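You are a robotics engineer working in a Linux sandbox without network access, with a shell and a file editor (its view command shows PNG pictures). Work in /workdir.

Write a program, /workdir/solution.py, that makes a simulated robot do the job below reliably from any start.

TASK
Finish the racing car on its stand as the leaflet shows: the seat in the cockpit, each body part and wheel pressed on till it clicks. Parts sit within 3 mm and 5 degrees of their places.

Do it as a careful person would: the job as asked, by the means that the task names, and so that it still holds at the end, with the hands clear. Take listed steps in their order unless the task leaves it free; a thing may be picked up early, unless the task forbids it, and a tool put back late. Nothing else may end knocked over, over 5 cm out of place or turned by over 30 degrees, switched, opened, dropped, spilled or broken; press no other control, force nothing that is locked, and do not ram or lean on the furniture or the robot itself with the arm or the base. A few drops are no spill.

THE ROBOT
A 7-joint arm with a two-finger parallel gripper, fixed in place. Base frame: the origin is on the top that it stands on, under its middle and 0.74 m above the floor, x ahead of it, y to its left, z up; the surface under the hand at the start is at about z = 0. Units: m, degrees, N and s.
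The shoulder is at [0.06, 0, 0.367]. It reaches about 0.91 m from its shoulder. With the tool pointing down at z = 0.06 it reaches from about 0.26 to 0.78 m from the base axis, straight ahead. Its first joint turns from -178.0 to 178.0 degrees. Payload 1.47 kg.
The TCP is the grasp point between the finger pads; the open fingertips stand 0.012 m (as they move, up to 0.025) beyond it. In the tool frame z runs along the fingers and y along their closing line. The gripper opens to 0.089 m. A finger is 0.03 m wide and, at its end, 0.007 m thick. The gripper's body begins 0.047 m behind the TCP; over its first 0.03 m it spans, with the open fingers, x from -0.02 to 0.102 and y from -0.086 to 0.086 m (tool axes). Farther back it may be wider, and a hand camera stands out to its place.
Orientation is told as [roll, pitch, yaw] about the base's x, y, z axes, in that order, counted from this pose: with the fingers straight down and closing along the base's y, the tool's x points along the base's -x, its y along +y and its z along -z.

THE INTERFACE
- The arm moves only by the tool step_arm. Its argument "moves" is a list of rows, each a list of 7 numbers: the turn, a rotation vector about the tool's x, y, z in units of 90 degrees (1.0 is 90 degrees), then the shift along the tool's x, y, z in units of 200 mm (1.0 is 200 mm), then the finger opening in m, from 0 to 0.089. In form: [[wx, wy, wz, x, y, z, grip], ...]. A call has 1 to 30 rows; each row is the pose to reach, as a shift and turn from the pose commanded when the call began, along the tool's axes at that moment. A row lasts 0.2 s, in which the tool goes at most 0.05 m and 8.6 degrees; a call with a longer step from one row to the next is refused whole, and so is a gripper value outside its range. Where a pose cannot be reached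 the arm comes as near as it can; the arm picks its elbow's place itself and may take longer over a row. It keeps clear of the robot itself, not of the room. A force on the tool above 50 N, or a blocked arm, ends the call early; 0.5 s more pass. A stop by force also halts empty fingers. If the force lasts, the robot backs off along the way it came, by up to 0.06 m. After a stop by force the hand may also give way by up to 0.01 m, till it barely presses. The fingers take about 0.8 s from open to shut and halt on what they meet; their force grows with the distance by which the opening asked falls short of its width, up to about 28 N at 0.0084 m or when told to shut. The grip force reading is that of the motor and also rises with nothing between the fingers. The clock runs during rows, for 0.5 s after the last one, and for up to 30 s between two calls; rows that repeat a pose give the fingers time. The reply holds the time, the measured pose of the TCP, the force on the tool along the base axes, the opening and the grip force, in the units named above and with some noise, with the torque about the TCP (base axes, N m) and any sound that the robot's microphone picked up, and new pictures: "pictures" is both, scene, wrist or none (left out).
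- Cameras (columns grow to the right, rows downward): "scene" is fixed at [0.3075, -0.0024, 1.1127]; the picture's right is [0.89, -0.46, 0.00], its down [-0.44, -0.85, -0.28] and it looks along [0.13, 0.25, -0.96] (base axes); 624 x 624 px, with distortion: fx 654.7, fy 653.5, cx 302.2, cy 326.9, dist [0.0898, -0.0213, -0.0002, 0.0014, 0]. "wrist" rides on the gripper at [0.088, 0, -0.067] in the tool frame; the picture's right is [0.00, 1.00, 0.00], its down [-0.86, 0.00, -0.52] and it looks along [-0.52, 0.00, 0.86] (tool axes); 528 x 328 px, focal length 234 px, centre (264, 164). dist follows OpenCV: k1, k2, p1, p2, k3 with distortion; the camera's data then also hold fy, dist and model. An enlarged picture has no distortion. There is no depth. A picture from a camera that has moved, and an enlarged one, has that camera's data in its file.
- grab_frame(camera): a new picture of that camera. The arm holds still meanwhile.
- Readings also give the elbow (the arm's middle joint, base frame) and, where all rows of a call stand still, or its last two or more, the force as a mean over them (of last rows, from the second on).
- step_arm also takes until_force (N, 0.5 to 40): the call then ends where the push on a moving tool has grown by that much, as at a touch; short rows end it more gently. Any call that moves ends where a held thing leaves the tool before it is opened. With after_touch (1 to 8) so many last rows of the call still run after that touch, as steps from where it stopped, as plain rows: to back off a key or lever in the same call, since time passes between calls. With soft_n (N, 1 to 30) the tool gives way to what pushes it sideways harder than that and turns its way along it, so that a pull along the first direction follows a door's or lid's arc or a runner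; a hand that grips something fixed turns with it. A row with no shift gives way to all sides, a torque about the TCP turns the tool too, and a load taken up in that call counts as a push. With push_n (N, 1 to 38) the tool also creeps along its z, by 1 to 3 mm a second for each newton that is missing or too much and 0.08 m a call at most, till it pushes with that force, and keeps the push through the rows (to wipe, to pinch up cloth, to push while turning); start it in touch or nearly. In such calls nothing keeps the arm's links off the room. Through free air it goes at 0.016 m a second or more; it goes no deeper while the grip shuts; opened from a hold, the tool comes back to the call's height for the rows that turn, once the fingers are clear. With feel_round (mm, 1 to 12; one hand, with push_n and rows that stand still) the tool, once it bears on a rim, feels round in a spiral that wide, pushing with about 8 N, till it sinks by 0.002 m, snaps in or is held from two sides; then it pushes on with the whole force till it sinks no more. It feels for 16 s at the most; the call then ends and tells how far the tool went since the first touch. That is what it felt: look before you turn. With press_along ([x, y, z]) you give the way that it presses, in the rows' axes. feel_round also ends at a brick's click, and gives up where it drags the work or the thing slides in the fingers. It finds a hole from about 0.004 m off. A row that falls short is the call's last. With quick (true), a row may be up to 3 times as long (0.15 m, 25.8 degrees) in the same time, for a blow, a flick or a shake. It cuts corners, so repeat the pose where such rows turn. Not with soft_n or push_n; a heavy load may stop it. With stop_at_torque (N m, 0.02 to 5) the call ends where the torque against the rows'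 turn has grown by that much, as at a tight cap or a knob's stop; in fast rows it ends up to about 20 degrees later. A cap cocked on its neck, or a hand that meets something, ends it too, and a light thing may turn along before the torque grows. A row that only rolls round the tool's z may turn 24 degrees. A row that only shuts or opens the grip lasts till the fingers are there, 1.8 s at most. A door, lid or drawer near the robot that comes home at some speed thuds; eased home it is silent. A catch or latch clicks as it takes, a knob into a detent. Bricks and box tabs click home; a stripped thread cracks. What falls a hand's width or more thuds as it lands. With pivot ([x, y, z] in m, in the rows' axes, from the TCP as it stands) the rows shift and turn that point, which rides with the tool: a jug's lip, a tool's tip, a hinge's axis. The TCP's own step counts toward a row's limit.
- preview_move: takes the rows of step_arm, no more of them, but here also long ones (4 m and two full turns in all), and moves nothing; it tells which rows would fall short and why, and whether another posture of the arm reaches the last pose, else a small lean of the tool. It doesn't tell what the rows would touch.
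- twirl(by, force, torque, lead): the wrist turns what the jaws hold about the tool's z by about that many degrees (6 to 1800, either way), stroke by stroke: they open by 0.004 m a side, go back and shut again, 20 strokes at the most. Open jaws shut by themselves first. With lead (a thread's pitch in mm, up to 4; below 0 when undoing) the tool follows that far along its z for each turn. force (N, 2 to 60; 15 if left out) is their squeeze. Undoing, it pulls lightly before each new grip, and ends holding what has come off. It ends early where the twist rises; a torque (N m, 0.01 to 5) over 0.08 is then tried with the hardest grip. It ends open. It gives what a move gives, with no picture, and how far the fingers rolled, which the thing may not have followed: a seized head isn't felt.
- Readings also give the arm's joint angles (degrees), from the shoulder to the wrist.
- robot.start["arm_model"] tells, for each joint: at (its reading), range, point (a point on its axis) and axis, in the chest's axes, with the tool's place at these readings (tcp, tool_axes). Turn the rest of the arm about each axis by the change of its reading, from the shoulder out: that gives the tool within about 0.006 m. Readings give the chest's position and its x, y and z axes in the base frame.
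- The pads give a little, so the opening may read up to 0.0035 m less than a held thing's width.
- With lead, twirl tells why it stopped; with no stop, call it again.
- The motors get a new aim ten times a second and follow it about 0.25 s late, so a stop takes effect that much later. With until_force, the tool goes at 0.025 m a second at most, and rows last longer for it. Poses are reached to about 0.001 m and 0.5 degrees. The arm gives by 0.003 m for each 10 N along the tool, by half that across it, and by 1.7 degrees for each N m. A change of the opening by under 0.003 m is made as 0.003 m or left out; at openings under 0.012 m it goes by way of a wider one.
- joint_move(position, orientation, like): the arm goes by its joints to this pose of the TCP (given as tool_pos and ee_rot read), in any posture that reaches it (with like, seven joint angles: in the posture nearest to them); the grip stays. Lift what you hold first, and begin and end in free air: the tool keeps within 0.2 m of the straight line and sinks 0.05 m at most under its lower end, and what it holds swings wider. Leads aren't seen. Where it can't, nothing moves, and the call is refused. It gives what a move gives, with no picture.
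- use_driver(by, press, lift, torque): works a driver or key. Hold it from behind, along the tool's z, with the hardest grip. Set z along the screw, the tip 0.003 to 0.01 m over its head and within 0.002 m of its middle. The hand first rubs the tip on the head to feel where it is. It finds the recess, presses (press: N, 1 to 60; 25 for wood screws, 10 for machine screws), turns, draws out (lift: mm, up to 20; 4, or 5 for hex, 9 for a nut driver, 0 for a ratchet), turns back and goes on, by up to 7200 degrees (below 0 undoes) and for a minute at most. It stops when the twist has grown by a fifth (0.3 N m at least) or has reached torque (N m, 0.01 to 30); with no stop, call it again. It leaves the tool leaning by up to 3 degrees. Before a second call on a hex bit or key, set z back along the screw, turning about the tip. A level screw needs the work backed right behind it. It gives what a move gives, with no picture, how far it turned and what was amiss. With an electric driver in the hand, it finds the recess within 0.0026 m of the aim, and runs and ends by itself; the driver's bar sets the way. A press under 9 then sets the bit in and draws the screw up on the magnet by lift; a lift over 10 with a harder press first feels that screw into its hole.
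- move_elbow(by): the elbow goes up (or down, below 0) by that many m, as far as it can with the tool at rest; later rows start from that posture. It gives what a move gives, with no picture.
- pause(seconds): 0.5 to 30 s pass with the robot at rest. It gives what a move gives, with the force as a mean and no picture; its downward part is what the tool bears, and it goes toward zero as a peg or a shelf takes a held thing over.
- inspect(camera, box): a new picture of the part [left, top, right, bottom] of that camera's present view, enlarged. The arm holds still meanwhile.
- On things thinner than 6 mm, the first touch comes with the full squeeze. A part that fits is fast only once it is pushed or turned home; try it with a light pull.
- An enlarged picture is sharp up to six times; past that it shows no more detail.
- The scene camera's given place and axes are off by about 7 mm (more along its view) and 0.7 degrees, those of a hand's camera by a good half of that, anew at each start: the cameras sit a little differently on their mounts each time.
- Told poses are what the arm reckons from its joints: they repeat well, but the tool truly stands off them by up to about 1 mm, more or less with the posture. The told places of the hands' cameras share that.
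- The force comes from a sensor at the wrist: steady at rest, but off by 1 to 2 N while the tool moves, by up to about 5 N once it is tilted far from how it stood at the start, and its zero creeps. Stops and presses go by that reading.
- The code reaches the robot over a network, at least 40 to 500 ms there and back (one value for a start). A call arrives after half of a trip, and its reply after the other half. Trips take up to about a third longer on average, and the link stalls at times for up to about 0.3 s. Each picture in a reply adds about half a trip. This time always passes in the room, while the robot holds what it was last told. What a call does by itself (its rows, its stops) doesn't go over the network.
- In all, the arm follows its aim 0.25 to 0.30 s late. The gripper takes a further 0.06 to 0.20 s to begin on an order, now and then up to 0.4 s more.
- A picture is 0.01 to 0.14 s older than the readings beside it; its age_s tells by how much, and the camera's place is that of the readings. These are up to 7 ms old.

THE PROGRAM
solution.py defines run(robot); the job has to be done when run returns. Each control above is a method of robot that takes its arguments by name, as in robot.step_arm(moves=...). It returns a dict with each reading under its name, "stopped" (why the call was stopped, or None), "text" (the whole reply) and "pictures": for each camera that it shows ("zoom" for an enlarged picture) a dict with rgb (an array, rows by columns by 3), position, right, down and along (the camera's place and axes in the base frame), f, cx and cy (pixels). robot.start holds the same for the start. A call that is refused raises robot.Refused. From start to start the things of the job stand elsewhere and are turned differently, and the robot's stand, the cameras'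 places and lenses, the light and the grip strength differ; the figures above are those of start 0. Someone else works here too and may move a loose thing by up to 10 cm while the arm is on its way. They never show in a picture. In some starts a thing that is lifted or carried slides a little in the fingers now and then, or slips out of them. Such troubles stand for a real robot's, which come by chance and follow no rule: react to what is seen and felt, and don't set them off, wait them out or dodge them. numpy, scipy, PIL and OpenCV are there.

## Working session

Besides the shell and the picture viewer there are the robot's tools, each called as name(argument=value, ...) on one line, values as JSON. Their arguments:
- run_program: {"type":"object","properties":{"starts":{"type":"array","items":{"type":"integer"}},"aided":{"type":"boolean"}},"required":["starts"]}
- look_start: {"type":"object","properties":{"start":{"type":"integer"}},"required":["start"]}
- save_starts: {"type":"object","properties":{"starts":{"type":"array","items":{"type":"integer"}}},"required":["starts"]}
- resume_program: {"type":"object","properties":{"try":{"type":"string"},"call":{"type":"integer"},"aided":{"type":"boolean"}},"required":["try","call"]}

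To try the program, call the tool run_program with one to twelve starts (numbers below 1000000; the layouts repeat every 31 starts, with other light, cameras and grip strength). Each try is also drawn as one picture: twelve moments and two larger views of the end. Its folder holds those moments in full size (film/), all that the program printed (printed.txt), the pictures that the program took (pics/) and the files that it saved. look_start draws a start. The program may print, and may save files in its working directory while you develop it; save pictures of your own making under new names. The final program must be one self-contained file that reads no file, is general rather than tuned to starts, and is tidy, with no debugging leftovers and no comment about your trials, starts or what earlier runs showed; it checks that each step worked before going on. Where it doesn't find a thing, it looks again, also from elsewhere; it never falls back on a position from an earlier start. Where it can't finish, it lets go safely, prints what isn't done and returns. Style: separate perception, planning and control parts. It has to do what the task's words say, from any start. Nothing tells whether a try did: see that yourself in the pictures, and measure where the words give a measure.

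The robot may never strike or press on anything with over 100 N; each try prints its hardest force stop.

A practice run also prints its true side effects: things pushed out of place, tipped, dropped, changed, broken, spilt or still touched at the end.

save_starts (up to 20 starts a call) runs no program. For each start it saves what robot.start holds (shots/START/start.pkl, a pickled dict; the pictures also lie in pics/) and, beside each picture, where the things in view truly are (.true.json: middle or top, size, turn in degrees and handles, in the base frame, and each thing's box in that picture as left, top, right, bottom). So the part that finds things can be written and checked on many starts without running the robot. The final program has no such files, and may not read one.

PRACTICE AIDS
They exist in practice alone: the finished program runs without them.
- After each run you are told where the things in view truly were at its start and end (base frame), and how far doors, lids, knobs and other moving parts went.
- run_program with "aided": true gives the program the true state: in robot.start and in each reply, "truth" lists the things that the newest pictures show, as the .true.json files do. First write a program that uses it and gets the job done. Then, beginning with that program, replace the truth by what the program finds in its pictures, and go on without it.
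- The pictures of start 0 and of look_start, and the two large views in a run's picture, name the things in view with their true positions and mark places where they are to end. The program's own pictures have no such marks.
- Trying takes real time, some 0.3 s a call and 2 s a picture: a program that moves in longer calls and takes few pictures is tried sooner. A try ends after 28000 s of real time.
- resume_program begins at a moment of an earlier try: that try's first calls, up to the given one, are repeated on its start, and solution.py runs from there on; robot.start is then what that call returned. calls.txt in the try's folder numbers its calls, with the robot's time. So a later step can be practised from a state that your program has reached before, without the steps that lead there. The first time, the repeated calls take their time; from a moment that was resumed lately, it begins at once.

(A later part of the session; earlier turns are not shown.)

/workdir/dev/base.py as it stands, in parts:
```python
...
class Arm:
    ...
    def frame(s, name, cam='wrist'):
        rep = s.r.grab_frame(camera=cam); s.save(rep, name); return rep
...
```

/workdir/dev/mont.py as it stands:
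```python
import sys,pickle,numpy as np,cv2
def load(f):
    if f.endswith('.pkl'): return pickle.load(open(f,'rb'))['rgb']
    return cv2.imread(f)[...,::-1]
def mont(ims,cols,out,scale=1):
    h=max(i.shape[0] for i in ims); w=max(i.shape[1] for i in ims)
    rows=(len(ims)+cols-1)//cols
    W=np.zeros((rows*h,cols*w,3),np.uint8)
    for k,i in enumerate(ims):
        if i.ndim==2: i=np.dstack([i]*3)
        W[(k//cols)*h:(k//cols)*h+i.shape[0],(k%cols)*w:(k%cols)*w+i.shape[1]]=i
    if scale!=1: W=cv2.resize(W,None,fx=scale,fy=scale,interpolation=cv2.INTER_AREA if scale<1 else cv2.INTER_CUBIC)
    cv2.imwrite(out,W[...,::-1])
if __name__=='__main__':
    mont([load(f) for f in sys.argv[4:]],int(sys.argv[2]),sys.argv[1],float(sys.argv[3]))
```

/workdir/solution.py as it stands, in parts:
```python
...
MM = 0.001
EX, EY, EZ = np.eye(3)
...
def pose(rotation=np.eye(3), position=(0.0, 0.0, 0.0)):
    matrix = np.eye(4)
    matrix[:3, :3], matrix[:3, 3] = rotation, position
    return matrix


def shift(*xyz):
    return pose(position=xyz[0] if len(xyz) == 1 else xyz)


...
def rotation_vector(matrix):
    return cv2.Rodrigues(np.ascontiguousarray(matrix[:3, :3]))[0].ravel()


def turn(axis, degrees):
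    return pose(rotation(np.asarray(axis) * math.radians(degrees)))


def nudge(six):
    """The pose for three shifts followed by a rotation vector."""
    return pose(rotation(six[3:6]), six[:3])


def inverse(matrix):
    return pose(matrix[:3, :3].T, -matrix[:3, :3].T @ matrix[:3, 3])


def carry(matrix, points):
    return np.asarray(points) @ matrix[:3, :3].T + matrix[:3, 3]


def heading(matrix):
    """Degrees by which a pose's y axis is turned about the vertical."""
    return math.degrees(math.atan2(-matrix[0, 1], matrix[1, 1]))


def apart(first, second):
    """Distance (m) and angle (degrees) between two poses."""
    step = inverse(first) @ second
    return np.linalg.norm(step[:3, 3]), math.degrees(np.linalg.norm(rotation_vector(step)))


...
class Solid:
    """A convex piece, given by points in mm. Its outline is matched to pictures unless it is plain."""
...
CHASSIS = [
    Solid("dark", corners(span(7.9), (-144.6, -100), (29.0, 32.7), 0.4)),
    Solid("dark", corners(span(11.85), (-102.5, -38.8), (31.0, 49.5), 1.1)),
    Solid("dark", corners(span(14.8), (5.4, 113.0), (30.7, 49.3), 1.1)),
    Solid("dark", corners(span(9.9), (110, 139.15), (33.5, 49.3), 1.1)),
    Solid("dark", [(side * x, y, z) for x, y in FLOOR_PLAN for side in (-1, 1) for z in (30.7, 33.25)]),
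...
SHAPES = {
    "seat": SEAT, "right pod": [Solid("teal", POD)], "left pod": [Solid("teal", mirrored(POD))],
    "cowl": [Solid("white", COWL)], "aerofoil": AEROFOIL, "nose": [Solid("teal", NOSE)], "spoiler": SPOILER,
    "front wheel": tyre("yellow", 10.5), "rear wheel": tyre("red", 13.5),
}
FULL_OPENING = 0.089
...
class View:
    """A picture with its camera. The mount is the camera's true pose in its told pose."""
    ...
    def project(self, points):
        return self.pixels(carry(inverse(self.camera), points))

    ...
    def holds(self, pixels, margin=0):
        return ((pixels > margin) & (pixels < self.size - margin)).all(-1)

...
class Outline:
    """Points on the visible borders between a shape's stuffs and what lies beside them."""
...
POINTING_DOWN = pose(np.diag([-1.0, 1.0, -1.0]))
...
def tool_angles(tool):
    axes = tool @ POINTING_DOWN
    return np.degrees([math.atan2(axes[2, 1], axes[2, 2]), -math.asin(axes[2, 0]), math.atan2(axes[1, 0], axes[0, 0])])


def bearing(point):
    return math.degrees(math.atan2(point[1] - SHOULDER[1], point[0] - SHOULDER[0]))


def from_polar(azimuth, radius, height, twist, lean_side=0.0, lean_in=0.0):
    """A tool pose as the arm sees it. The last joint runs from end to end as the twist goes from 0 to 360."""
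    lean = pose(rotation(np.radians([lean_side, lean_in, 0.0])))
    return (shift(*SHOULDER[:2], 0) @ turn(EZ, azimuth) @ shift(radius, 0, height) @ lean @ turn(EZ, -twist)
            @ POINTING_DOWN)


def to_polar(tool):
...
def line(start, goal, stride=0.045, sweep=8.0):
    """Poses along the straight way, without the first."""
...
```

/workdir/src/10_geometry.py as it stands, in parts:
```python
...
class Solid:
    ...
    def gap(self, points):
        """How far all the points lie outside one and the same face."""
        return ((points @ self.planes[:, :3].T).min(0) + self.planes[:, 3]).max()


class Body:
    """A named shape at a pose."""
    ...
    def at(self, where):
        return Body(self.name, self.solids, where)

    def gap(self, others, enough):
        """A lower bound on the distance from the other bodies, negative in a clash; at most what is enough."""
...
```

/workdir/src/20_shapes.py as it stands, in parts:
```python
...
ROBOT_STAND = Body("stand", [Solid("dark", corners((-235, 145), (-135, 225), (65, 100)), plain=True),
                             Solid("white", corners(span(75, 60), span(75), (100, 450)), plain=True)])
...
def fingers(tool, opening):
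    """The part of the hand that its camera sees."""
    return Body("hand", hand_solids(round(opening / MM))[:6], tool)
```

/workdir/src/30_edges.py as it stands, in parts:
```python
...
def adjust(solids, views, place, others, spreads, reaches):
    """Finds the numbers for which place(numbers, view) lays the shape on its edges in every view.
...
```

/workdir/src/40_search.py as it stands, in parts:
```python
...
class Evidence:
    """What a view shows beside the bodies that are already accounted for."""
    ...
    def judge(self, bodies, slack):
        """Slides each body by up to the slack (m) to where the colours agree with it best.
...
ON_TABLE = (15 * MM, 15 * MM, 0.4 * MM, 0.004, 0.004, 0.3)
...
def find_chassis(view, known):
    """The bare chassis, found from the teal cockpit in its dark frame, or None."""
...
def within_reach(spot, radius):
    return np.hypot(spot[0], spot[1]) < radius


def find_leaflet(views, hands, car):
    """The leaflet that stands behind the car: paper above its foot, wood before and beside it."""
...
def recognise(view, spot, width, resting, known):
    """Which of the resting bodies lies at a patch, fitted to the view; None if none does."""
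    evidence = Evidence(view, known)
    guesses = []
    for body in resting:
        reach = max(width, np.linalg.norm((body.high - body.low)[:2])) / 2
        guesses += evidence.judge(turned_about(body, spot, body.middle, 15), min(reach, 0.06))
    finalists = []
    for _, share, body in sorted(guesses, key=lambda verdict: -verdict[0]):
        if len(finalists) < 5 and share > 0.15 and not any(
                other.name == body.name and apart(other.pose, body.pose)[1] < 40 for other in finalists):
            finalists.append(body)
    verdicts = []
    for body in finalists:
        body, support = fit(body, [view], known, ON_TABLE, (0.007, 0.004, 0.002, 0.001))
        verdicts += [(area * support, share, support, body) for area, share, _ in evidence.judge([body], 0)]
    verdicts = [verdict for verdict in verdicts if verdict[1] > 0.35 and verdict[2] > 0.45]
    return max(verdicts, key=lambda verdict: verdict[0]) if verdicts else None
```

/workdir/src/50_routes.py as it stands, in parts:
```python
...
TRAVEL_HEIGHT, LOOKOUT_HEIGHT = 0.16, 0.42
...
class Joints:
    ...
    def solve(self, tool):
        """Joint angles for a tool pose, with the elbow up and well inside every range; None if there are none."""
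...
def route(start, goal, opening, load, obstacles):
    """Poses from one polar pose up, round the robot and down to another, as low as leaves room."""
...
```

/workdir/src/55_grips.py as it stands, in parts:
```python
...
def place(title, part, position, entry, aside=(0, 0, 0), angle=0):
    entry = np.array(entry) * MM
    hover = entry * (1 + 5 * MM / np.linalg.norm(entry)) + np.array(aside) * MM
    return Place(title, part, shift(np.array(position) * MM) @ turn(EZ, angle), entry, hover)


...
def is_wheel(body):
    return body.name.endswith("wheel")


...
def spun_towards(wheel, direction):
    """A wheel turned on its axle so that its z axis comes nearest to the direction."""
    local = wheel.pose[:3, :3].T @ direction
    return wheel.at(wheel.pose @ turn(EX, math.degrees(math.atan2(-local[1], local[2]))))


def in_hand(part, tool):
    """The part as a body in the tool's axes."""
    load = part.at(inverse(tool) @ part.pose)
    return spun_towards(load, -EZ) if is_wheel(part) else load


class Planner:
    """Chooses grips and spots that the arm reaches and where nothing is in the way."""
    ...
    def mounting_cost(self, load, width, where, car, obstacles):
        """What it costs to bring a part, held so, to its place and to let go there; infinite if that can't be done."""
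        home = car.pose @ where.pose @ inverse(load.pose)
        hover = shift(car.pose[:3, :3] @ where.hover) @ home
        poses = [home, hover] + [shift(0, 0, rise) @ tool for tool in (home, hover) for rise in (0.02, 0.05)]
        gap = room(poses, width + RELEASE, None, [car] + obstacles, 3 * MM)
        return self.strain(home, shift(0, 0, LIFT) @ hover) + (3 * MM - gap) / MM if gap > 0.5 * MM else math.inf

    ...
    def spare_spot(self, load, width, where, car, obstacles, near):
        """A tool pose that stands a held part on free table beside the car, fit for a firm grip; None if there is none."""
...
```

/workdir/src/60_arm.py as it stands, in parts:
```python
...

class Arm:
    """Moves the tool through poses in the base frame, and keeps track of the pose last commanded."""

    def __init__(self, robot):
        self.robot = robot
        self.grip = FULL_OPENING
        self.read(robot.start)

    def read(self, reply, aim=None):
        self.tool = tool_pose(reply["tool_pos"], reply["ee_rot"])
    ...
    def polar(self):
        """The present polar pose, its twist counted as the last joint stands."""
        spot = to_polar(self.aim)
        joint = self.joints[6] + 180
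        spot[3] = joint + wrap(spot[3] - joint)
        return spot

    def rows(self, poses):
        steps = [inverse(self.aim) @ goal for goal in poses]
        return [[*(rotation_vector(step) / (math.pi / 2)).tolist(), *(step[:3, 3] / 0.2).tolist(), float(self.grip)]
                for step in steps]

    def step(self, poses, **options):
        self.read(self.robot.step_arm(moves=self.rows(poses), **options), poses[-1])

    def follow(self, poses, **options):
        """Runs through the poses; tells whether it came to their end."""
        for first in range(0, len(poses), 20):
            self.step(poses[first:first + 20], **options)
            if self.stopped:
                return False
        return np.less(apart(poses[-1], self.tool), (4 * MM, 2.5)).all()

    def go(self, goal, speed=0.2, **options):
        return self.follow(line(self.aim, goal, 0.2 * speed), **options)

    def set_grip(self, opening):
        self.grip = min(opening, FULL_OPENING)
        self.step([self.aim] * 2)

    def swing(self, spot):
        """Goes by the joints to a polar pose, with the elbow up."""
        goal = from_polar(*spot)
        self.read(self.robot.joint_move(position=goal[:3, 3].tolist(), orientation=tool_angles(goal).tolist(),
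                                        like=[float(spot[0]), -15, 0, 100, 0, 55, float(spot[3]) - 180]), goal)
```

```bash
cd /workdir && python3 - <<'E'
s=open('src/60_arm.py').read()
s=s.replace('''class Arm:
''','''class Trouble(Exception):
    """A move or a check that did not come out as planned."""


class Arm:
''')
a=s.index('    def swing')
s=s[:a]+'''    def swing(self, goal, angles):
        """Goes to a pose by the joints, into the posture nearest to the angles; tells whether it could."""
        try:
            self.read(self.robot.joint_move(position=goal[:3, 3].tolist(), orientation=tool_angles(goal).tolist(),
                                            like=angles.tolist()), goal)
        except self.robot.Refused:
            return False
        return not self.stopped

    def can_follow(self, poses):
        some = poses[::-1][::math.ceil(len(poses) / 30)][::-1]
        try:
            return "fall short" not in self.robot.preview_move(moves=self.rows(some))["text"]
        except self.robot.Refused:
            return False
'''
open('src/60_arm.py','w').write(s)
s=open('src/40_search.py').read()
s=s.replace("[(area * support, share, support, body) for area, share, _ in evidence.judge([body], 0)]\n    verdicts = [verdict for verdict in verdicts if verdict[1] > 0.35 and verdict[2] > 0.45]\n    return max(verdicts, key=lambda verdict: verdict[0]) if verdicts else None",
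 "[(area * (1 + support), body) for area, share, _ in evidence.judge([body], 0)\n                     if share > 0.4 and support > 0.4]\n    return max(verdicts, key=lambda verdict: verdict[0])[1] if verdicts else None")
open('src/40_search.py','w').write(s)
E
cat > src/45_lookout.py <<'E'


# ======================================================================
# Perception: the hand's camera and what is known of the bench
# ======================================================================

WHEEL_REST = 22.5 * MM
ANY_STUFF = ["white", "teal", "yellow", "red", "dark"]


def standing(name):
    return Body(name, SHAPES[name], shift(0, 0, WHEEL_REST if name.endswith("wheel") else 0))


class Lookout:
    """Takes the pictures, and keeps track of the car, the leaflet and the loose parts."""

    def __init__(self, robot, arm):
        self.robot, self.arm = robot, arm
        self.first = View(robot.start["pictures"]["wrist"])
        self.camera = inverse(arm.tool) @ self.first.told
        self.mount = np.eye(4)
        self.car = self.leaflet = None
        self.loose = []
        self.unplaced = [step.part for step in STEPS]

    def look(self):
        return View(self.robot.grab_frame(camera="wrist")["pictures"]["wrist"], self.mount)

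    def close_up(self, points, border):
        """An enlarged view that takes in the points with a border (m) round them."""
        seen = carry(inverse(self.arm.tool @ self.camera @ self.mount), points)
        pixels, size = self.first.pixels(seen).clip(0, self.first.size), self.first.size
        wanted = np.ptp(pixels, axis=0) + 2 * border * self.first.f / max(seen[:, 2].mean(), 0.05)
        half = size / 2 * np.clip((wanted / size).max(), 1 / 6, 1)
        middle = ((pixels.min(0) + pixels.max(0)) / 2).clip(half, size - half)
        box = np.r_[middle - half, middle + half].round().astype(int).tolist()
        return View(self.robot.inspect(camera="wrist", box=box)["pictures"]["zoom"], self.mount)

    def tool_in(self, view):
        return view.told @ inverse(self.camera)

    def fingers_in(self, view):
        return fingers(self.tool_in(view), self.arm.opening)

    def obstacles(self, but=None):
        """Everything known beside the car."""
        return [body for body in [ROBOT_STAND, self.leaflet] + self.loose if body is not None and body is not but]

    def known(self, view, but=None):
        return [self.car, self.fingers_in(view)] + self.obstacles(but)

    def calibrate(self, views):
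        """Finds the camera's true place on the hand and the car's on the table, from views of the bare chassis."""
        level = shift(*self.car.pose[:2, 3], 0) @ turn(EZ, heading(self.car.pose))
        hands = {view: self.fingers_in(view) for view in views}
        numbers, support, _ = adjust(
            CHASSIS, views, lambda numbers, view: inverse(view.told @ nudge(numbers[:6])) @ level @ nudge(numbers[6:]),
            lambda numbers, view: [(hands[view].solids, inverse(view.told @ nudge(numbers[:6])) @ hands[view].pose)],
            [0.005, 0.005, 0.008, 0.007, 0.007, 0.007, 0.01, 0.01, 0.3 * MM, 0.001, 0.001, 0.02],
            (0.016, 0.012, 0.008, 0.005, 0.003, 0.0015, 0.001))
        if support > 0.55:
            self.mount, self.car = nudge(numbers[:6]), self.car.at(level @ nudge(numbers[6:]))
            for view in views:
                view.camera = view.told @ self.mount
        return support > 0.55

    def missing(self):
        names = list(self.unplaced)
        for body in self.loose:
            names.remove(body.name)
        return names

    def take_stock(self, view, near=None):
        """Forgets the parts that are gone from their spots, and looks closely at anything new while some are missing."""
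        for body in list(self.loose):
            evidence = Evidence(view, self.known(view, but=body))
            pixels = view.project(np.concatenate(body.points))
            if view.holds(pixels).all() and evidence.open[pixels[:, 1].astype(int), pixels[:, 0].astype(int)].mean() > 0.6:
                if all(share < 0.15 for _, share, _ in evidence.judge([body], 3 * MM)):
                    self.loose.remove(body)
        near = self.car.middle if near is None else near
        patches = Evidence(view, self.known(view)).patches(ANY_STUFF, 0.015, 150, 12000)
        for spot, width in sorted(patches, key=lambda patch: math.dist(patch[0], near)):
            if self.missing() and self.may_hold_part(spot) and width < 0.25:
                self.examine(view, spot, width)

    def may_hold_part(self, spot):
        across, along, _ = carry(inverse(self.car.pose), spot)
        return abs(across) < 0.47 and -0.42 < along < 0.34 and within_reach(spot, 0.92)

    def examine(self, view, spot, width):
        """Takes a close-up of a patch and notes the parts that it is made of."""
        half = max(width / 2, 0.03)
        close = self.close_up(spot + half * np.array([EX, -EX, EY, -EY]), 0.02)
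        for _ in range(3):
            left = [(patch, size) for patch, size in Evidence(close, self.known(close)).patches(ANY_STUFF, 0.015, 120, 12000)
                    if math.dist(patch, spot) < half]
            if not left or not self.missing():
                return
            resting = [standing(name) for name in sorted(set(self.missing()))]
            body = recognise(close, *max(left, key=lambda patch: patch[1]), resting, self.known(close))
            if body is None or body.gap([self.car] + self.obstacles(), 0) < -3 * MM:
                return
            self.loose.append(self.facing_out(body) if is_wheel(body) else body)

    def facing_out(self, wheel):
        outward = self.car.pose[:3, 0] * carry(inverse(self.car.pose), wheel.middle)[0]
        return wheel if wheel.pose[:3, 0] @ outward > 0 else wheel.at(wheel.pose @ turn(EZ, 180))

    def refine(self, part, view):
        """The loose part as this near view shows it, or None where it isn't there."""
        known = self.known(view, but=part)
        spreads = np.array(ON_TABLE) * [1, 1, 3 if is_wheel(part) else 1, 1, 1, 1]
        body, support = fit(part, [view], known, spreads, (0.005, 0.003, 0.0015, 0.001))
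        verdicts = Evidence(view, known).judge([body], 0)
        self.loose.remove(part)
        if support < 0.45 or not verdicts or verdicts[0][1] < 0.35:
            return None
        self.loose.append(body)
        return body

    def measure_load(self, load, view, slid):
        """How the part sits in the fingers, or None where it isn't seen there."""
        tool = self.tool_in(view)
        body, known = load.at(tool @ load.pose), self.known(view)
        spreads = (4 * MM, 0.6 * MM, 4 * MM, 0.04, 0.2, 0.04) if slid else (0.8 * MM, 0.4 * MM, 0.3 * MM, 0.01, 0.01, 0.02)
        reaches = (0.006, 0.004, 0.002, 0.001, 0.001) if slid else (0.002, 0.001, 0.001)
        body, support = fit(body, [view], known, spreads, reaches, tool)
        return in_hand(body, tool) if support > 0.45 else None

    def car_seen_in(self, view, load):
        """The car's pose as it appears from where the arm stands now."""
        others = [self.fingers_in(view), load.at(self.tool_in(view) @ load.pose)] + self.obstacles()
        car, support = fit(self.car, [view], others, [0.6 * MM] * 3 + [0.002] * 3, (0.002, 0.001, 0.001))
        return car.pose if support > 0.4 else self.car.pose

    def part_on_car(self, where, view):
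        """Distance (m) and angle (degrees) of a part from its place on the car; infinite where it isn't seen near it."""
        known = [self.fingers_in(view)] + self.obstacles()
        expected = Body(where.part, SHAPES[where.part], self.car.pose @ where.pose)
        car, _ = fit(self.car, [view], known + [expected], [0.6 * MM] * 3 + [0.002] * 3, (0.002, 0.001, 0.001))
        expected = expected.at(car.pose @ where.pose)
        spreads = [2 * MM, 0.7 * MM, 0.7 * MM] if is_wheel(expected) else [0.7 * MM, 0.7 * MM, 2 * MM]
        body, support = fit(expected, [view], known + [car], spreads + [0.03] * 3, (0.005, 0.003, 0.0015, 0.001), car.pose)
        if is_wheel(body):
            body = spun_towards(body, EZ)
        return apart(expected.pose, body.pose) if support > 0.45 else (math.inf, math.inf)

    def note_mounted(self, where):
        added = [Solid(solid.stuff, carry(where.pose, solid.points) / MM) for solid in SHAPES[where.part]]
        self.car = Body("car", self.car.solids + added, self.car.pose)
        self.unplaced.remove(where.part)
E
cat > src/70_job.py <<'E'


# ======================================================================
# Control: the job
# ======================================================================

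ATTEMPTS = 6
PRESS_FORCE, TOUCH_FORCE = 27.0, 7.0
Held = namedtuple("Held", "load width firm")


class Builder:
    def __init__(self, robot):
        self.arm = Arm(robot)
        self.eyes = Lookout(robot, self.arm)
        self.planner = Planner(robot.start)
        self.held = None

    # ---- getting about

    def travel(self, goal):
        """Takes the hand over everything to a pose in free air."""
        arm, eyes = self.arm, self.eyes
        things = eyes.obstacles() + ([eyes.car] if eyes.car else [])
        load = self.held and self.held.load
        angles = self.planner.joints.solve(goal)
        poses = route(arm.polar(), to_polar(goal), arm.opening, load, things)
        if poses is None or angles is None:
            raise Trouble("no way there")
        if poses and not arm.can_follow(poses):
            self.straighten_elbow()
            if not arm.can_follow(poses):
                raise Trouble("the arm can't go that way")
        if poses and not arm.follow(poses):
            raise Trouble("stopped on the way")
        self.straighten_elbow()

    def straighten_elbow(self):
        angles = self.planner.joints.solve(self.arm.aim)
        if angles is not None and np.abs(angles - self.arm.joints).max() > 20:
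            self.arm.swing(self.arm.aim, angles)

    def lookout_pose(self, azimuth):
        return from_polar(azimuth, 0.44, LOOKOUT_HEIGHT, 180, 0, -27)

    def looking_at(self, point, distance, twist):
        """An upright tool pose from which the camera has the point in the upper middle of its picture."""
        tool = pose(from_polar(bearing(point), 0, 0, twist)[:3, :3])
        return shift(point - carry(tool @ self.eyes.camera, [0, -0.1 * distance, distance])) @ tool

    # ---- getting to know the bench

    def find_car(self):
        eyes, ahead = self.eyes, bearing(self.arm.tool[:3, 3])
        eyes.car = find_chassis(eyes.first, [eyes.fingers_in(eyes.first), ROBOT_STAND])
        if eyes.car:
            ahead = bearing(eyes.car.middle)
        first = self.lookout_pose(ahead)
        self.arm.swing(first, self.planner.joints.solve(first))
        for offset in (0, 35, -35, -70, 70, 105, -105):
            self.travel(self.lookout_pose(np.clip(ahead + offset, -150, 150)))
            view = eyes.look()
            eyes.car = find_chassis(view, [eyes.fingers_in(view), ROBOT_STAND])
            if eyes.car:
                return
        raise Trouble("the chassis is nowhere to be seen")

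    def get_bearings(self):
        """Finds the car and the leaflet, and calibrates the camera on the chassis."""
        self.find_car()
        eyes, views = self.eyes, []
        for offset in (0, 25, -25):
            self.travel(self.lookout_pose(bearing(eyes.car.middle) + offset))
            views.append(eyes.look())
            if offset == 0:
                whole = eyes.close_up(np.concatenate(eyes.car.points), 0.02)
            eyes.leaflet = find_leaflet(views, [eyes.fingers_in(view) for view in views], eyes.car)
            if eyes.leaflet and offset:
                break
        if eyes.leaflet is None:
            raise Trouble("the leaflet is nowhere to be seen")
        close, middle = [whole], carry(eyes.car.pose, [0, -0.02, 0.04])
        for twist in (100, 260, 140, 220):
            self.travel(self.looking_at(middle, 0.25, twist))
            close.append(eyes.look())
            if len(close) > 2 and eyes.calibrate(close):
                break
        else:
            raise Trouble("the chassis doesn't show clearly enough")
        for view in views:
            view.camera = view.told @ eyes.mount
        eyes.leaflet = find_leaflet(views, [eyes.fingers_in(view) for view in views], eyes.car) or eyes.leaflet

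    def search(self, wanted, near=None):
        """Looks over the table, from one spot after another, till none of the wanted parts is missing."""
        eyes = self.eyes
        ahead = bearing(eyes.car.middle)
        tools = [self.lookout_pose(ahead + offset) for offset in (0, 35, -35, 65, -65)]
        if near is not None:
            tools.insert(0, self.lookout_pose(bearing(near)))
        for across, along, twist in itertools.product((0, -0.25, 0.25), (-0.15, 0.02), (110, 250)):
            spot = to_polar(self.looking_at(carry(eyes.car.pose, [across, along, 0]), 0.42, twist))
            tools.append(from_polar(spot[0], np.clip(spot[1], 0.3, 0.6), *spot[2:]))
        self.arm.set_grip(FULL_OPENING)
        for tool in tools:
            if not set(wanted) & set(eyes.missing()):
                return
            try:
                self.travel(tool)
            except Trouble:
                continue
            eyes.take_stock(eyes.look(), near)

    # ---- taking a part

    def part_for(self, where):
        """The loose part for a place; of two wheels, the one that faces the right way."""
        parts = [body for body in self.eyes.loose if body.name == where.part]
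        facing = (self.eyes.car.pose @ where.pose)[:3, 0]
        return max(parts, key=lambda body: body.pose[:3, 0] @ facing, default=None)

    def plan_pick(self, part, where, present=None):
        pick = self.planner.pick(part, where, self.eyes.car, self.eyes.obstacles(but=part), present)
        if pick is None:
            raise Trouble("no grip to be had")
        return pick

    def approach(self, part, where):
        """Brings the open hand over a part and looks again, till a grip is planned from right above it."""
        arm, eyes = self.arm, self.eyes
        pick = self.plan_pick(part, where)
        for _ in range(4):
            arm.set_grip(max(pick.opening, 0.07))
            self.travel(pick.grip.tool @ shift(0, 0, -APPROACH))
            view, spot = eyes.look(), part.middle
            part = eyes.refine(part, view)
            eyes.take_stock(view, spot)
            part = part if part in eyes.loose else self.part_for(where)
            if part is None:
                self.search([where.part], spot)
                raise Trouble("it has been moved")
            pick = self.plan_pick(part, where, pick.grip.tool)
            if np.less(apart(arm.aim, pick.grip.tool @ shift(0, 0, -APPROACH)), (0.015, 15)).all():
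                if arm.can_follow(line(arm.aim, pick.grip.tool)):
                    return part, pick
                self.planner.failed.add(pick.grip.key)
                pick = self.plan_pick(part, where)
        raise Trouble("no good approach")

    def take(self, where):
        """Picks up the part for a place."""
        arm, eyes = self.arm, self.eyes
        if self.part_for(where) is None:
            self.search([where.part])
        if self.part_for(where) is None:
            raise Trouble("it is nowhere to be seen")
        part, (grip, opening, draw, _) = self.approach(self.part_for(where), where)
        above = grip.tool @ shift(0, 0, -APPROACH)
        arm.grip = opening
        arm.follow(line(arm.aim, above) + [above] * 2 + line(above, grip.tool @ shift(0, 0, -0.045), 0.02))
        if arm.go(grip.tool, 0.025, until_force=TOUCH_FORCE):
            arm.set_grip(0.0)
        if arm.grip or not -4.5 * MM < arm.opening - grip.width < 3 * MM:
            self.planner.failed.add(grip.key)
            arm.set_grip(max(opening, arm.opening + RELEASE))
            arm.go(arm.aim @ shift(0, 0, -APPROACH), 0.1)
            raise Trouble("the fingers missed it")
        eyes.loose.remove(part)
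        load = in_hand(part, arm.tool)
        self.held = Held(load, grip.width, grip.firm)
        if draw.any():
            arm.go(shift(0, 0, draw[2]) @ arm.aim, 0.02)
            arm.go(shift(*draw[:2], 0) @ arm.aim, 0.025, until_force=TOUCH_FORCE)
        if not arm.stopped:
            arm.go(shift(0, 0, 0.045) @ arm.aim, 0.025, until_force=TOUCH_FORCE)
        if not arm.stopped:
            arm.go(shift(0, 0, LIFT - 0.045) @ arm.aim, 0.1)
        self.check_load()

    def check_load(self):
        """Looks how the part sits in the fingers, and returns that view."""
        arm, load = self.arm, self.held.load
        if arm.opening > self.held.width - 6 * MM:
            view = self.eyes.close_up(carry(arm.tool, np.concatenate(load.points)), 0.025)
            seen = self.eyes.measure_load(load, view, slid=True)
            if seen is not None:
                self.held = self.held._replace(load=seen)
                return view
        raise Trouble("it has slipped")

    # ---- putting a part down

    def set_down(self, where):
        """Stands the held part on the table, where it can be gripped anew."""
        arm, eyes, (load, width, _) = self.arm, self.eyes, self.held
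        tool = self.planner.spare_spot(load, width, where, eyes.car, eyes.obstacles(), arm.tool[:3, 3])
        if tool is None:
            raise Trouble("no room to put it down")
        self.travel(shift(0, 0, 0.05) @ tool)
        arm.go(shift(0, 0, 6 * MM) @ tool, 0.1)
        arm.go(shift(0, 0, -4 * MM) @ tool, 0.005, until_force=3.0)
        part = load.at(arm.tool @ load.pose)
        self.let_go(2 * RELEASE)
        eyes.loose.append(part.at(shift(0, 0, -part.low[2]) @ part.pose))

    def let_go(self, spare):
        arm = self.arm
        arm.set_grip(self.held.width + spare)
        self.held = None
        arm.go(shift(0, 0, 0.07) @ arm.aim, 0.1)

    # ---- mounting a part

    def mount(self, where):
        """Brings the held part to its place and presses it on; tells whether it clicked."""
        arm, eyes = self.arm, self.eyes

        def holding_at(car, offset):
            return car @ shift(offset) @ where.pose @ inverse(self.held.load.pose)

        self.travel(shift(0, 0, 0.045) @ holding_at(eyes.car.pose, where.hover))
        self.check_load()
        arm.go(holding_at(eyes.car.pose, where.hover), 0.05)
        car = eyes.car_seen_in(self.check_load(), self.held.load)
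        entry = holding_at(car, where.entry)
        arm.follow(line(arm.aim, holding_at(car, where.entry + (where.hover - where.entry) * abs(np.sign(where.entry))), 0.004))
        arm.go(entry, 0.02)
        push = car[:3, :3] @ where.entry
        beyond = shift(-push * (1 + 0.012 / np.linalg.norm(push))) @ entry
        arm.follow(line(arm.aim, beyond, 1.2 * MM), until_force=TOUCH_FORCE if where.part == "seat" else PRESS_FORCE)
        clicked = "click" in arm.text
        arm.go(shift(push / np.linalg.norm(push) * 0.0) @ arm.tool, 0.02)
        self.relax(push / np.linalg.norm(push))
        self.let_go(RELEASE)
        return clicked

    def relax(self, away):
        pass

    def finish(self, where):
        """Does one step of the leaflet; tells whether it is done."""
        eyes = self.eyes
        for _ in range(ATTEMPTS):
            try:
                if self.held is None:
                    self.take(where)
                load, width, is_firm = self.held
                if not is_firm or self.planner.mounting_cost(load, width, where, eyes.car, eyes.obstacles()) > 12:
                    self.set_down(where)
                    continue
                self.mount(where)
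                body = Body(where.part, SHAPES[where.part], eyes.car.pose @ where.pose)
                self.arm.set_grip(FULL_OPENING)
                eyes.part_on_car(where, eyes.close_up(np.concatenate(body.points), 0.03))
                eyes.note_mounted(where)
                return True
            except Trouble as trouble:
                print(f"{where.title}: {trouble}")
                if self.held is not None:
                    return False
        return False


def run(robot):
    builder = Builder(robot)
    builder.get_bearings()
    builder.search(builder.eyes.unplaced)
    for where in STEPS:
        if not builder.finish(where):
            break
E
cat > dev/hooks.py <<'E'


# ---- development hooks
np.set_printoptions(precision=2,suppress=True,linewidth=200)
_B=[]; _N=[0]; _LOG=open('log.txt','w') if __name__!='lib' else None
def log(*a):
    print(*a,file=_LOG,flush=True)
def six(T): return np.r_[T[:3,3]*1000,np.degrees(rotation_vector(T))].round(2)
def _overlay(view,bodies,others,tag):
    im=view.rgb.astype(np.uint8).copy()
    for b in bodies:
        o=Outline(view,b.solids,inverse(view.camera)@b.pose,[(c.solids,inverse(view.camera)@c.pose) for c in list(bodies)+list(others) if c is not b],6)
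        for p in o.pixels: cv2.circle(im,tuple(int(v*16) for v in p-0.5),12,(255,0,255),-1,8,4)
    _N[0]+=1; cv2.putText(im,f'{_N[0]} {tag}',(4,14),0,0.45,(0,0,255)); cv2.imwrite(f'o{_N[0]:03d}.jpg',im[...,::-1]); return _N[0]
_fit=fit
def fit(body,views,others,spreads,reaches,frame=np.eye(4)):
    import sys
    b,s=_fit(body,views,others,spreads,reaches,frame); who=sys._getframe(1).f_code.co_name
    if who not in('recognise','find_chassis'):
        h=pose(frame[:3,:3],body.middle); n=_overlay(views[0],[b],others,f'{who} {body.name} {s:.2f}') if not(who=='part_on_car' and body.name in('car','chassis')) else 0
        log(f'   fit#{n} {who} {body.name} sup {s:.2f} moved',six(inverse(h)@b.pose@inverse(body.pose)@h))
    return b,s
_rec=recognise
def recognise(view,spot,width,resting,known):
    b=_rec(view,spot,width,resting,known); n=_overlay(view,[b] if b else [],known,f'recognise {b and b.name}')
    log(f'   rec#{n}',spot.round(3).tolist(),b and (b.name,b.pose[:3,3].round(4).tolist(),round(heading(b.pose),1),round(b.pose[2,2],2))); return b
def _wrap(cls,name,after):
    f=getattr(cls,name)
    def g(self,*a,**k):
        try: r=f(self,*a,**k)
        except Trouble as t: log('  !',name,t); raise
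        after(self,r,*a,**k); return r
    setattr(cls,name,g)
class _Count:
    def __init__(s,r): s._r=r; s.n=0; s.start=r.start; s.Refused=r.Refused; s.t=0
    def __getattr__(s,k):
        f=getattr(s._r,k)
        def g(**a):
            s.n+=1
            try: r=f(**a)
            except s.Refused as e: log('   refused',k,e); raise
            s.t=r.get('t',s.t); txt=r['text']
            if k=='preview_move' and 'fall short' in txt: log('   preview',txt[:200])
            if r.get('stopped') or any(w in txt for w in('click','thud','sound','crack')) or a.get('until_force',0)>8 or 'push_n' in a:
                log(f'   call {s.n} {k}',{q:v for q,v in a.items() if q!='moves'},'stopped:',r.get('stopped'),'|',' / '.join(l for l in txt.split('\n') if not l.startswith(('joint','elbow','chest','ee_rot','t:','tool_pos'))),r['tool_pos'])
            return r
        return g
_wrap(Lookout,'calibrate',lambda s,r,v: log('calibrate',r,six(s.mount),six(s.car.pose)))
_wrap(Planner,'pick',lambda s,r,part,*a,**k: k.get('firm_only') or log('  pick',r and (r.grip.key,round(r.opening,4),r.draw.round(3).tolist(),r.ready)))
_wrap(Builder,'travel',lambda s,r,g: log(f'  travel -> {to_polar(g)} j {s.arm.joints.round().tolist()} call {_B[0].n}'))
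_wrap(Builder,'check_load',lambda s,r: log('  load',six(s.held.load.pose@POINTING_DOWN)[:3],'w',s.arm.opening))
_wrap(Builder,'finish',lambda s,r,w: (log(f'== {w.title} {r} call {_B[0].n} t {_B[0].t}'),print(w.title,r,_B[0].n)))
_wrap(Lookout,'part_on_car',lambda s,r,*a: log('  on car',r))
_run=run
def run(robot):
    _B.append(_Count(robot)); _run(_B[0])
E
cat > dev/build.sh <<'E'
#!/bin/bash
cd /workdir; cat src/*.py "$@" > solution.py; python3 -m py_compile solution.py && rm -rf __pycache__
E
chmod +x dev/build.sh; dev/build.sh dev/hooks.py
```

```text
(no output)
```

run_program(starts=[14])

```text
start 14: the program ran to its end; ended at 139 s after 127 calls; force stops 0; side effects: none; picture: runs/011_start14/film.png
truly, at the start (base frame, m): racing seat middle [0.407, -0.389, 0.018], turned 3.0 degrees; nose cone middle [0.265, -0.619, 0.009], turned -31.0 degrees; left side pod middle [0.278, -0.436, 0.012], turned 132.0 degrees; right side pod middle [0.446, -0.532, 0.012], turned -73.0 degrees; engine cowl middle [0.224, -0.198, 0.018], turned 105.0 degrees; tail spoiler middle [0.308, -0.522, 0.021], turned 80.0 degrees; yellow-ringed slick tyre middle [0.375, -0.156, 0.024], turned -90.0 degrees; red-ringed slick tyre middle [0.375, -0.08, 0.024], turned -90.0 degrees; yellow-ringed slick tyre middle [0.375, -0.484, 0.024], turned -90.0 degrees; red-ringed slick tyre middle [0.375, -0.56, 0.024], turned -90.0 degrees; car leaflet middle [0.59, -0.298, 0.133], turned -90.0 degrees
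truly, at the end (base frame, m): racing seat middle [0.295, -0.32, 0.061], turned -90.0 degrees; front aerofoil middle [0.06, -0.352, 0.008], turned 80.0 degrees; nose cone middle [0.265, -0.619, 0.009], turned -31.0 degrees; left side pod middle [0.334, -0.291, 0.046], turned -90.0 degrees; right side pod middle [0.334, -0.348, 0.046], turned -90.0 degrees; engine cowl middle [0.224, -0.198, 0.018], turned 105.0 degrees; tail spoiler middle [0.308, -0.522, 0.021], turned 80.0 degrees; yellow-ringed slick tyre middle [0.375, -0.156, 0.024], turned -90.0 degrees; red-ringed slick tyre middle [0.375, -0.08, 0.024], turned -90.0 degrees; yellow-ringed slick tyre middle [0.375, -0.484, 0.024], turned -90.0 degrees; red-ringed slick tyre middle [0.375, -0.56, 0.024], turned -90.0 degrees; car leaflet middle [0.59, -0.298, 0.133], turned -90.0 degrees
seat True 59
right side pod True 83
left side pod True 109
engine cowl: the arm can't go that way
engine cowl: the arm can't go that way
engine cowl: the arm can't go that way
engine cowl: the arm can't go that way
engine cowl: the arm can't go that way
engine cowl: the arm can't go that way
engine cowl False 127
```

```bash
cd /workdir && cut -c1-520 runs/011_start14/log.txt | grep -v "rec#" | head -75
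```

```text
  travel -> [-52.02   0.44   0.42 180.    -0.   -27.  ] j [-50.0, -27.0, -1.0, 138.0, -1.0, 43.0, 1.0] call 1
  travel -> [-51.7    0.44   0.42 180.     0.   -27.  ] j [-50.0, -27.0, -1.0, 138.0, -1.0, 43.0, 0.0] call 4
  travel -> [-26.7    0.44   0.42 180.    -0.   -27.  ] j [-34.0, -28.0, 7.0, 138.0, 5.0, 43.0, -4.0] call 8
  travel -> [-50.68   0.4    0.2  102.91   0.     0.  ] j [-35.0, -0.0, -16.0, 141.0, -0.0, 40.0, -77.0] call 11
  travel -> [-56.5    0.4    0.2  257.09   0.     0.  ] j [-37.0, -0.0, -20.0, 141.0, -0.0, 40.0, 77.0] call 15
calibrate True [-0.33  0.02 -0.92 -0.3   0.06 -0.02] [ 316.05 -319.9    -0.03    0.      0.01  -89.53]
  travel -> [-51.68   0.44   0.42 180.     0.   -27.  ] j [-50.0, -27.0, -1.0, 138.0, -1.0, 43.0, 1.0] call 20
  travel -> [-16.68   0.44   0.42 180.     0.   -27.  ] j [-28.0, -28.0, 10.0, 137.0, 7.0, 43.0, -5.0] call 33
  pick (('seat', 0, -1, 0, 0, 0), 0.0338, [0.0, 0.0, 0.0], np.True_)
  travel -> [-47.52   0.51   0.13 218.13   0.04  -0.03] j [-49.0, 25.0, 1.0, 119.0, -1.0, 36.0, 38.0] call 38
   fit#12 refine seat sup 0.83 moved [-0.41  0.75 -0.04  0.02  0.02 -1.  ]
  pick (('seat', 0, -1, 0, 0, 0), 0.0338, [0.0, 0.0, 0.0], np.True_)
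   fit#13 measure_load seat sup 0.97 moved [ 1.59 -0.87  0.21 -0.04  1.82 -0.17]
  load [11.69 -0.42 48.17] w 0.02
  travel -> [-51.89   0.41   0.16 307.65   1.23  -1.2 ] j [-36.0, 6.0, -16.0, 143.0, 6.0, 30.0, 123.0] call 48
   fit#14 measure_load seat sup 0.97 moved [ 1.14 -0.26 -0.92 -0.98 -3.27 -0.33]
  load [11.82 -0.37 47.25] w 0.02
   fit#15 measure_load seat sup 0.98 moved [ 0.71 -0.09 -0.68 -0.23 -2.02 -0.01]
  load [11.9  -0.39 46.54] w 0.02
   fit#16 car_seen_in chassis sup 0.92 moved [-0.15 -0.24 -0.14 -0.02 -0.03 -0.07]
   call 54 step_arm {'until_force': 7.0} stopped: stopped in row 4: the force on the tool changed by as much as was asked; the commanded pose now lies on the row's line, as far along as the tool got | force: [-0.1, 0.3, 1.5] / moment: [0.08, 0.0, 0.0] / gripper_width: 0.02 / finger_force: 28.0 / stopped in row 4: the force on the tool changed by as much as was asked; the commanded pose now lies on the row's line, as far along as the tool got [0.3154, -0.3188, 0.1042]
   fit#0 part_on_car chassis sup 0.93 moved [-0.54 -0.51 -0.16 -0.03  0.   -0.05]
   fit#17 part_on_car seat sup 0.31 moved [-0.41 -0.05  0.26  0.03  0.86 -0.39]
  on car (inf, inf)
== seat True call 59 t 64.4
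  pick (('right pod', 0, -1, 0, 0, 0), 0.0708, [0.0, 0.0, 0.0], np.True_)
  travel -> [-53.98   0.66   0.11 198.97  -0.01   0.  ] j [-56.0, 53.0, 3.0, 74.0, -4.0, 53.0, 21.0] call 62
   fit#18 refine right pod sup 1.00 moved [-1.38 -0.78 -0.13  0.    0.01 -0.03]
  pick (('right pod', 0, -1, 0, 0, 0), 0.0708, [0.0, 0.0, 0.0], np.True_)
   fit#19 measure_load right pod sup 0.97 moved [ 0.18 -0.76  0.2   0.06  0.68 -0.55]
  load [-4.31 -0.63 23.78] w 0.0568
  travel -> [-52.55   0.45   0.12 217.35   0.14   0.6 ] j [-53.0, 19.0, 1.0, 133.0, -0.0, 29.0, 37.0] call 72
   fit#20 measure_load right pod sup 0.99 moved [ 0.29 -0.19 -0.2  -0.54 -0.33 -0.35]
  load [-4.08 -0.71 23.59] w 0.0568
   fit#21 measure_load right pod sup 0.85 moved [ 0.53 -0.22 -0.57 -0.11  0.12 -0.35]
  load [-3.52 -0.9  23.02] w 0.0568
   fit#22 car_seen_in car sup 0.78 moved [-0.4   0.25 -0.11  0.05 -0.11  0.01]
   call 78 step_arm {'until_force': 27.0} stopped: stopped in row 18: the force on the tool changed by as much as was asked; the commanded pose now lies on the row's line, as far along as the tool got | force: [1.0, -4.3, -0.1] / moment: [0.0, 0.22, 0.05] / gripper_width: 0.0568 / finger_force: 28.1 / heard: snap / stopped in row 18: the force on the tool changed by as much as was asked; the commanded pose now lies on the row's line, as far along as the tool got [0.3336, -0.3532, 0.0559]
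   fit#0 part_on_car car sup 0.68 moved [-0.02  0.27  0.09 -0.01 -0.08  0.06]
   fit#23 part_on_car right pod sup 1.00 moved [ 0.55  0.12  1.09  0.32 -1.02 -0.13]
  on car (np.float64(0.0013417805010619574), 1.0739020310603091)
== right side pod True call 83 t 97.5
  pick (('left pod', 0, 1, 0, 0, 0), 0.0708, [0.0, 0.0, 0.0], np.True_)
  travel -> [-63.1    0.49   0.11 164.74  -0.01  -0.  ] j [-67.0, 26.0, 4.0, 123.0, -3.0, 31.0, -13.0] call 86
   fit#24 refine left pod sup 1.00 moved [-1.01  0.63 -0.25  0.04 -0.01  0.06]
  pick (('left pod', 0, 1, 0, 0, 0), 0.0708, [0.0, 0.0, 0.0], np.True_)
   fit#25 measure_load left pod sup 0.77 moved [ 0.4  -0.02 -0.01  0.22  0.94  0.04]
  load [-4.74 -0.65 23.32] w 0.0568
  travel -> [-45.86   0.39   0.12  43.84  -0.43  -0.65] j [-47.0, 11.0, 1.0, 146.0, -2.0, 23.0, -134.0] call 98
   fit#26 measure_load left pod sup 0.68 moved [ 0.18 -0.07 -0.1   0.01 -0.6   0.29]
  load [-4.68 -0.73 23.22] w 0.0568
   fit#27 measure_load left pod sup 0.81 moved [ 0.18 -0.02 -0.02  0.29 -1.11 -0.04]
  load [-4.72 -0.8  23.21] w 0.0568
   fit#28 car_seen_in car sup 0.81 moved [-0.69 -0.08  0.21 -0.05  0.05  0.02]
   call 104 step_arm {'until_force': 27.0} stopped: stopped in row 17: the force on the tool changed by as much as was asked; the commanded pose now lies on the row's line, as far along as the tool got | force: [0.7, 1.0, 0.9] / moment: [0.03, 0.19, 0.01] / gripper_width: 0.0568 / finger_force: 27.7 / heard: snap / stopped in row 17: the force on the tool changed by as much as was asked; the commanded pose now lies on the row's line, as far along as the tool got [0.3337, -0.2865, 0.056]
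   fit#0 part_on_car car sup 0.78 moved [-0.56 -0.19 -0.12  0.01 -0.01 -0.05]
   fit#29 part_on_car left pod sup 1.00 moved [-0.49  0.21  1.17  0.2   1.14 -0.06]
  on car (np.float64(0.0013965154657609267), 1.159119933707573)
== left side pod True call 109 t 131.5
  pick (('cowl', 0, 1, 0, 0, 0), 0.0433, [0.0, 0.0, 0.0], True)
   preview would fall short: row 13, 14, 15, 16, 17, 18 (row 13: joint 7 at its end (1 is at the shoulder); short by 0.002 m and 74.0 degrees; another posture of the arm reaches the last pose)
   preview would fall short: row 13, 14, 15, 16, 17, 18 (row 13: joint 7 at its end (1 is at the shoulder); short by 0.002 m and 74.0 degrees; another posture of the arm reaches the last pose)
  ! travel the arm can't go that way
  pick (('cowl', 0, 1, 0, 0, 0), 0.0433, [0.0, 0.0, 0.0], True)
   preview would fall short: row 13, 14, 15, 16, 17, 18 (row 13: joint 7 at its end (1 is at the shoulder); short by 0.002 m and 74.0 degrees; another posture of the arm reaches the last pose)
   preview would fall short: row 13, 14, 15, 16, 17, 18 (row 13: joint 7 at its end (1 is at the shoulder); short by 0.002 m and 74.0 degrees; another posture of the arm reaches the last pose)
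  ! travel the arm can't go that way
  pick (('cowl', 0, 1, 0, 0, 0), 0.0433, [0.0, 0.0, 0.0], True)
   preview would fall short: row 13, 14, 15, 16, 17, 18 (row 13: joint 7 at its end (1 is at the shoulder); short by 0.002 m and 74.0 degrees; another posture of the arm reaches the last pose)
   preview would fall short: row 13, 14, 15, 16, 17, 18 (row 13: joint 7 at its end (1 is at the shoulder); short by 0.002 m and 74.0 degrees; another posture of the arm reaches the last pose)
  ! travel the arm can't go that way
  pick (('cowl', 0, 1, 0, 0, 0), 0.0433, [0.0, 0.0, 0.0], True)
   preview would fall short: row 13, 14, 15, 16, 17, 18 (row 13: joint 7 at its end (1 is at the shoulder); short by 0.002 m and 74.0 degrees; another posture of the arm reaches the last pose)
   preview would fall short: row 13, 14, 15, 16, 17, 18 (row 13: joint 7 at its end (1 is at the shoulder); short by 0.002 m and 74.0 degrees; another posture of the arm reaches the last pose)
  ! travel the arm can't go that way
```

```bash
cd /workdir/runs/011_start14 && python3 ../../dev/mont.py ../../v/a.png 3 1 o012.jpg o013.jpg o015.jpg o016.jpg o017.jpg o021.jpg o022.jpg o023.jpg o029.jpg
```

```text
(no output)
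```

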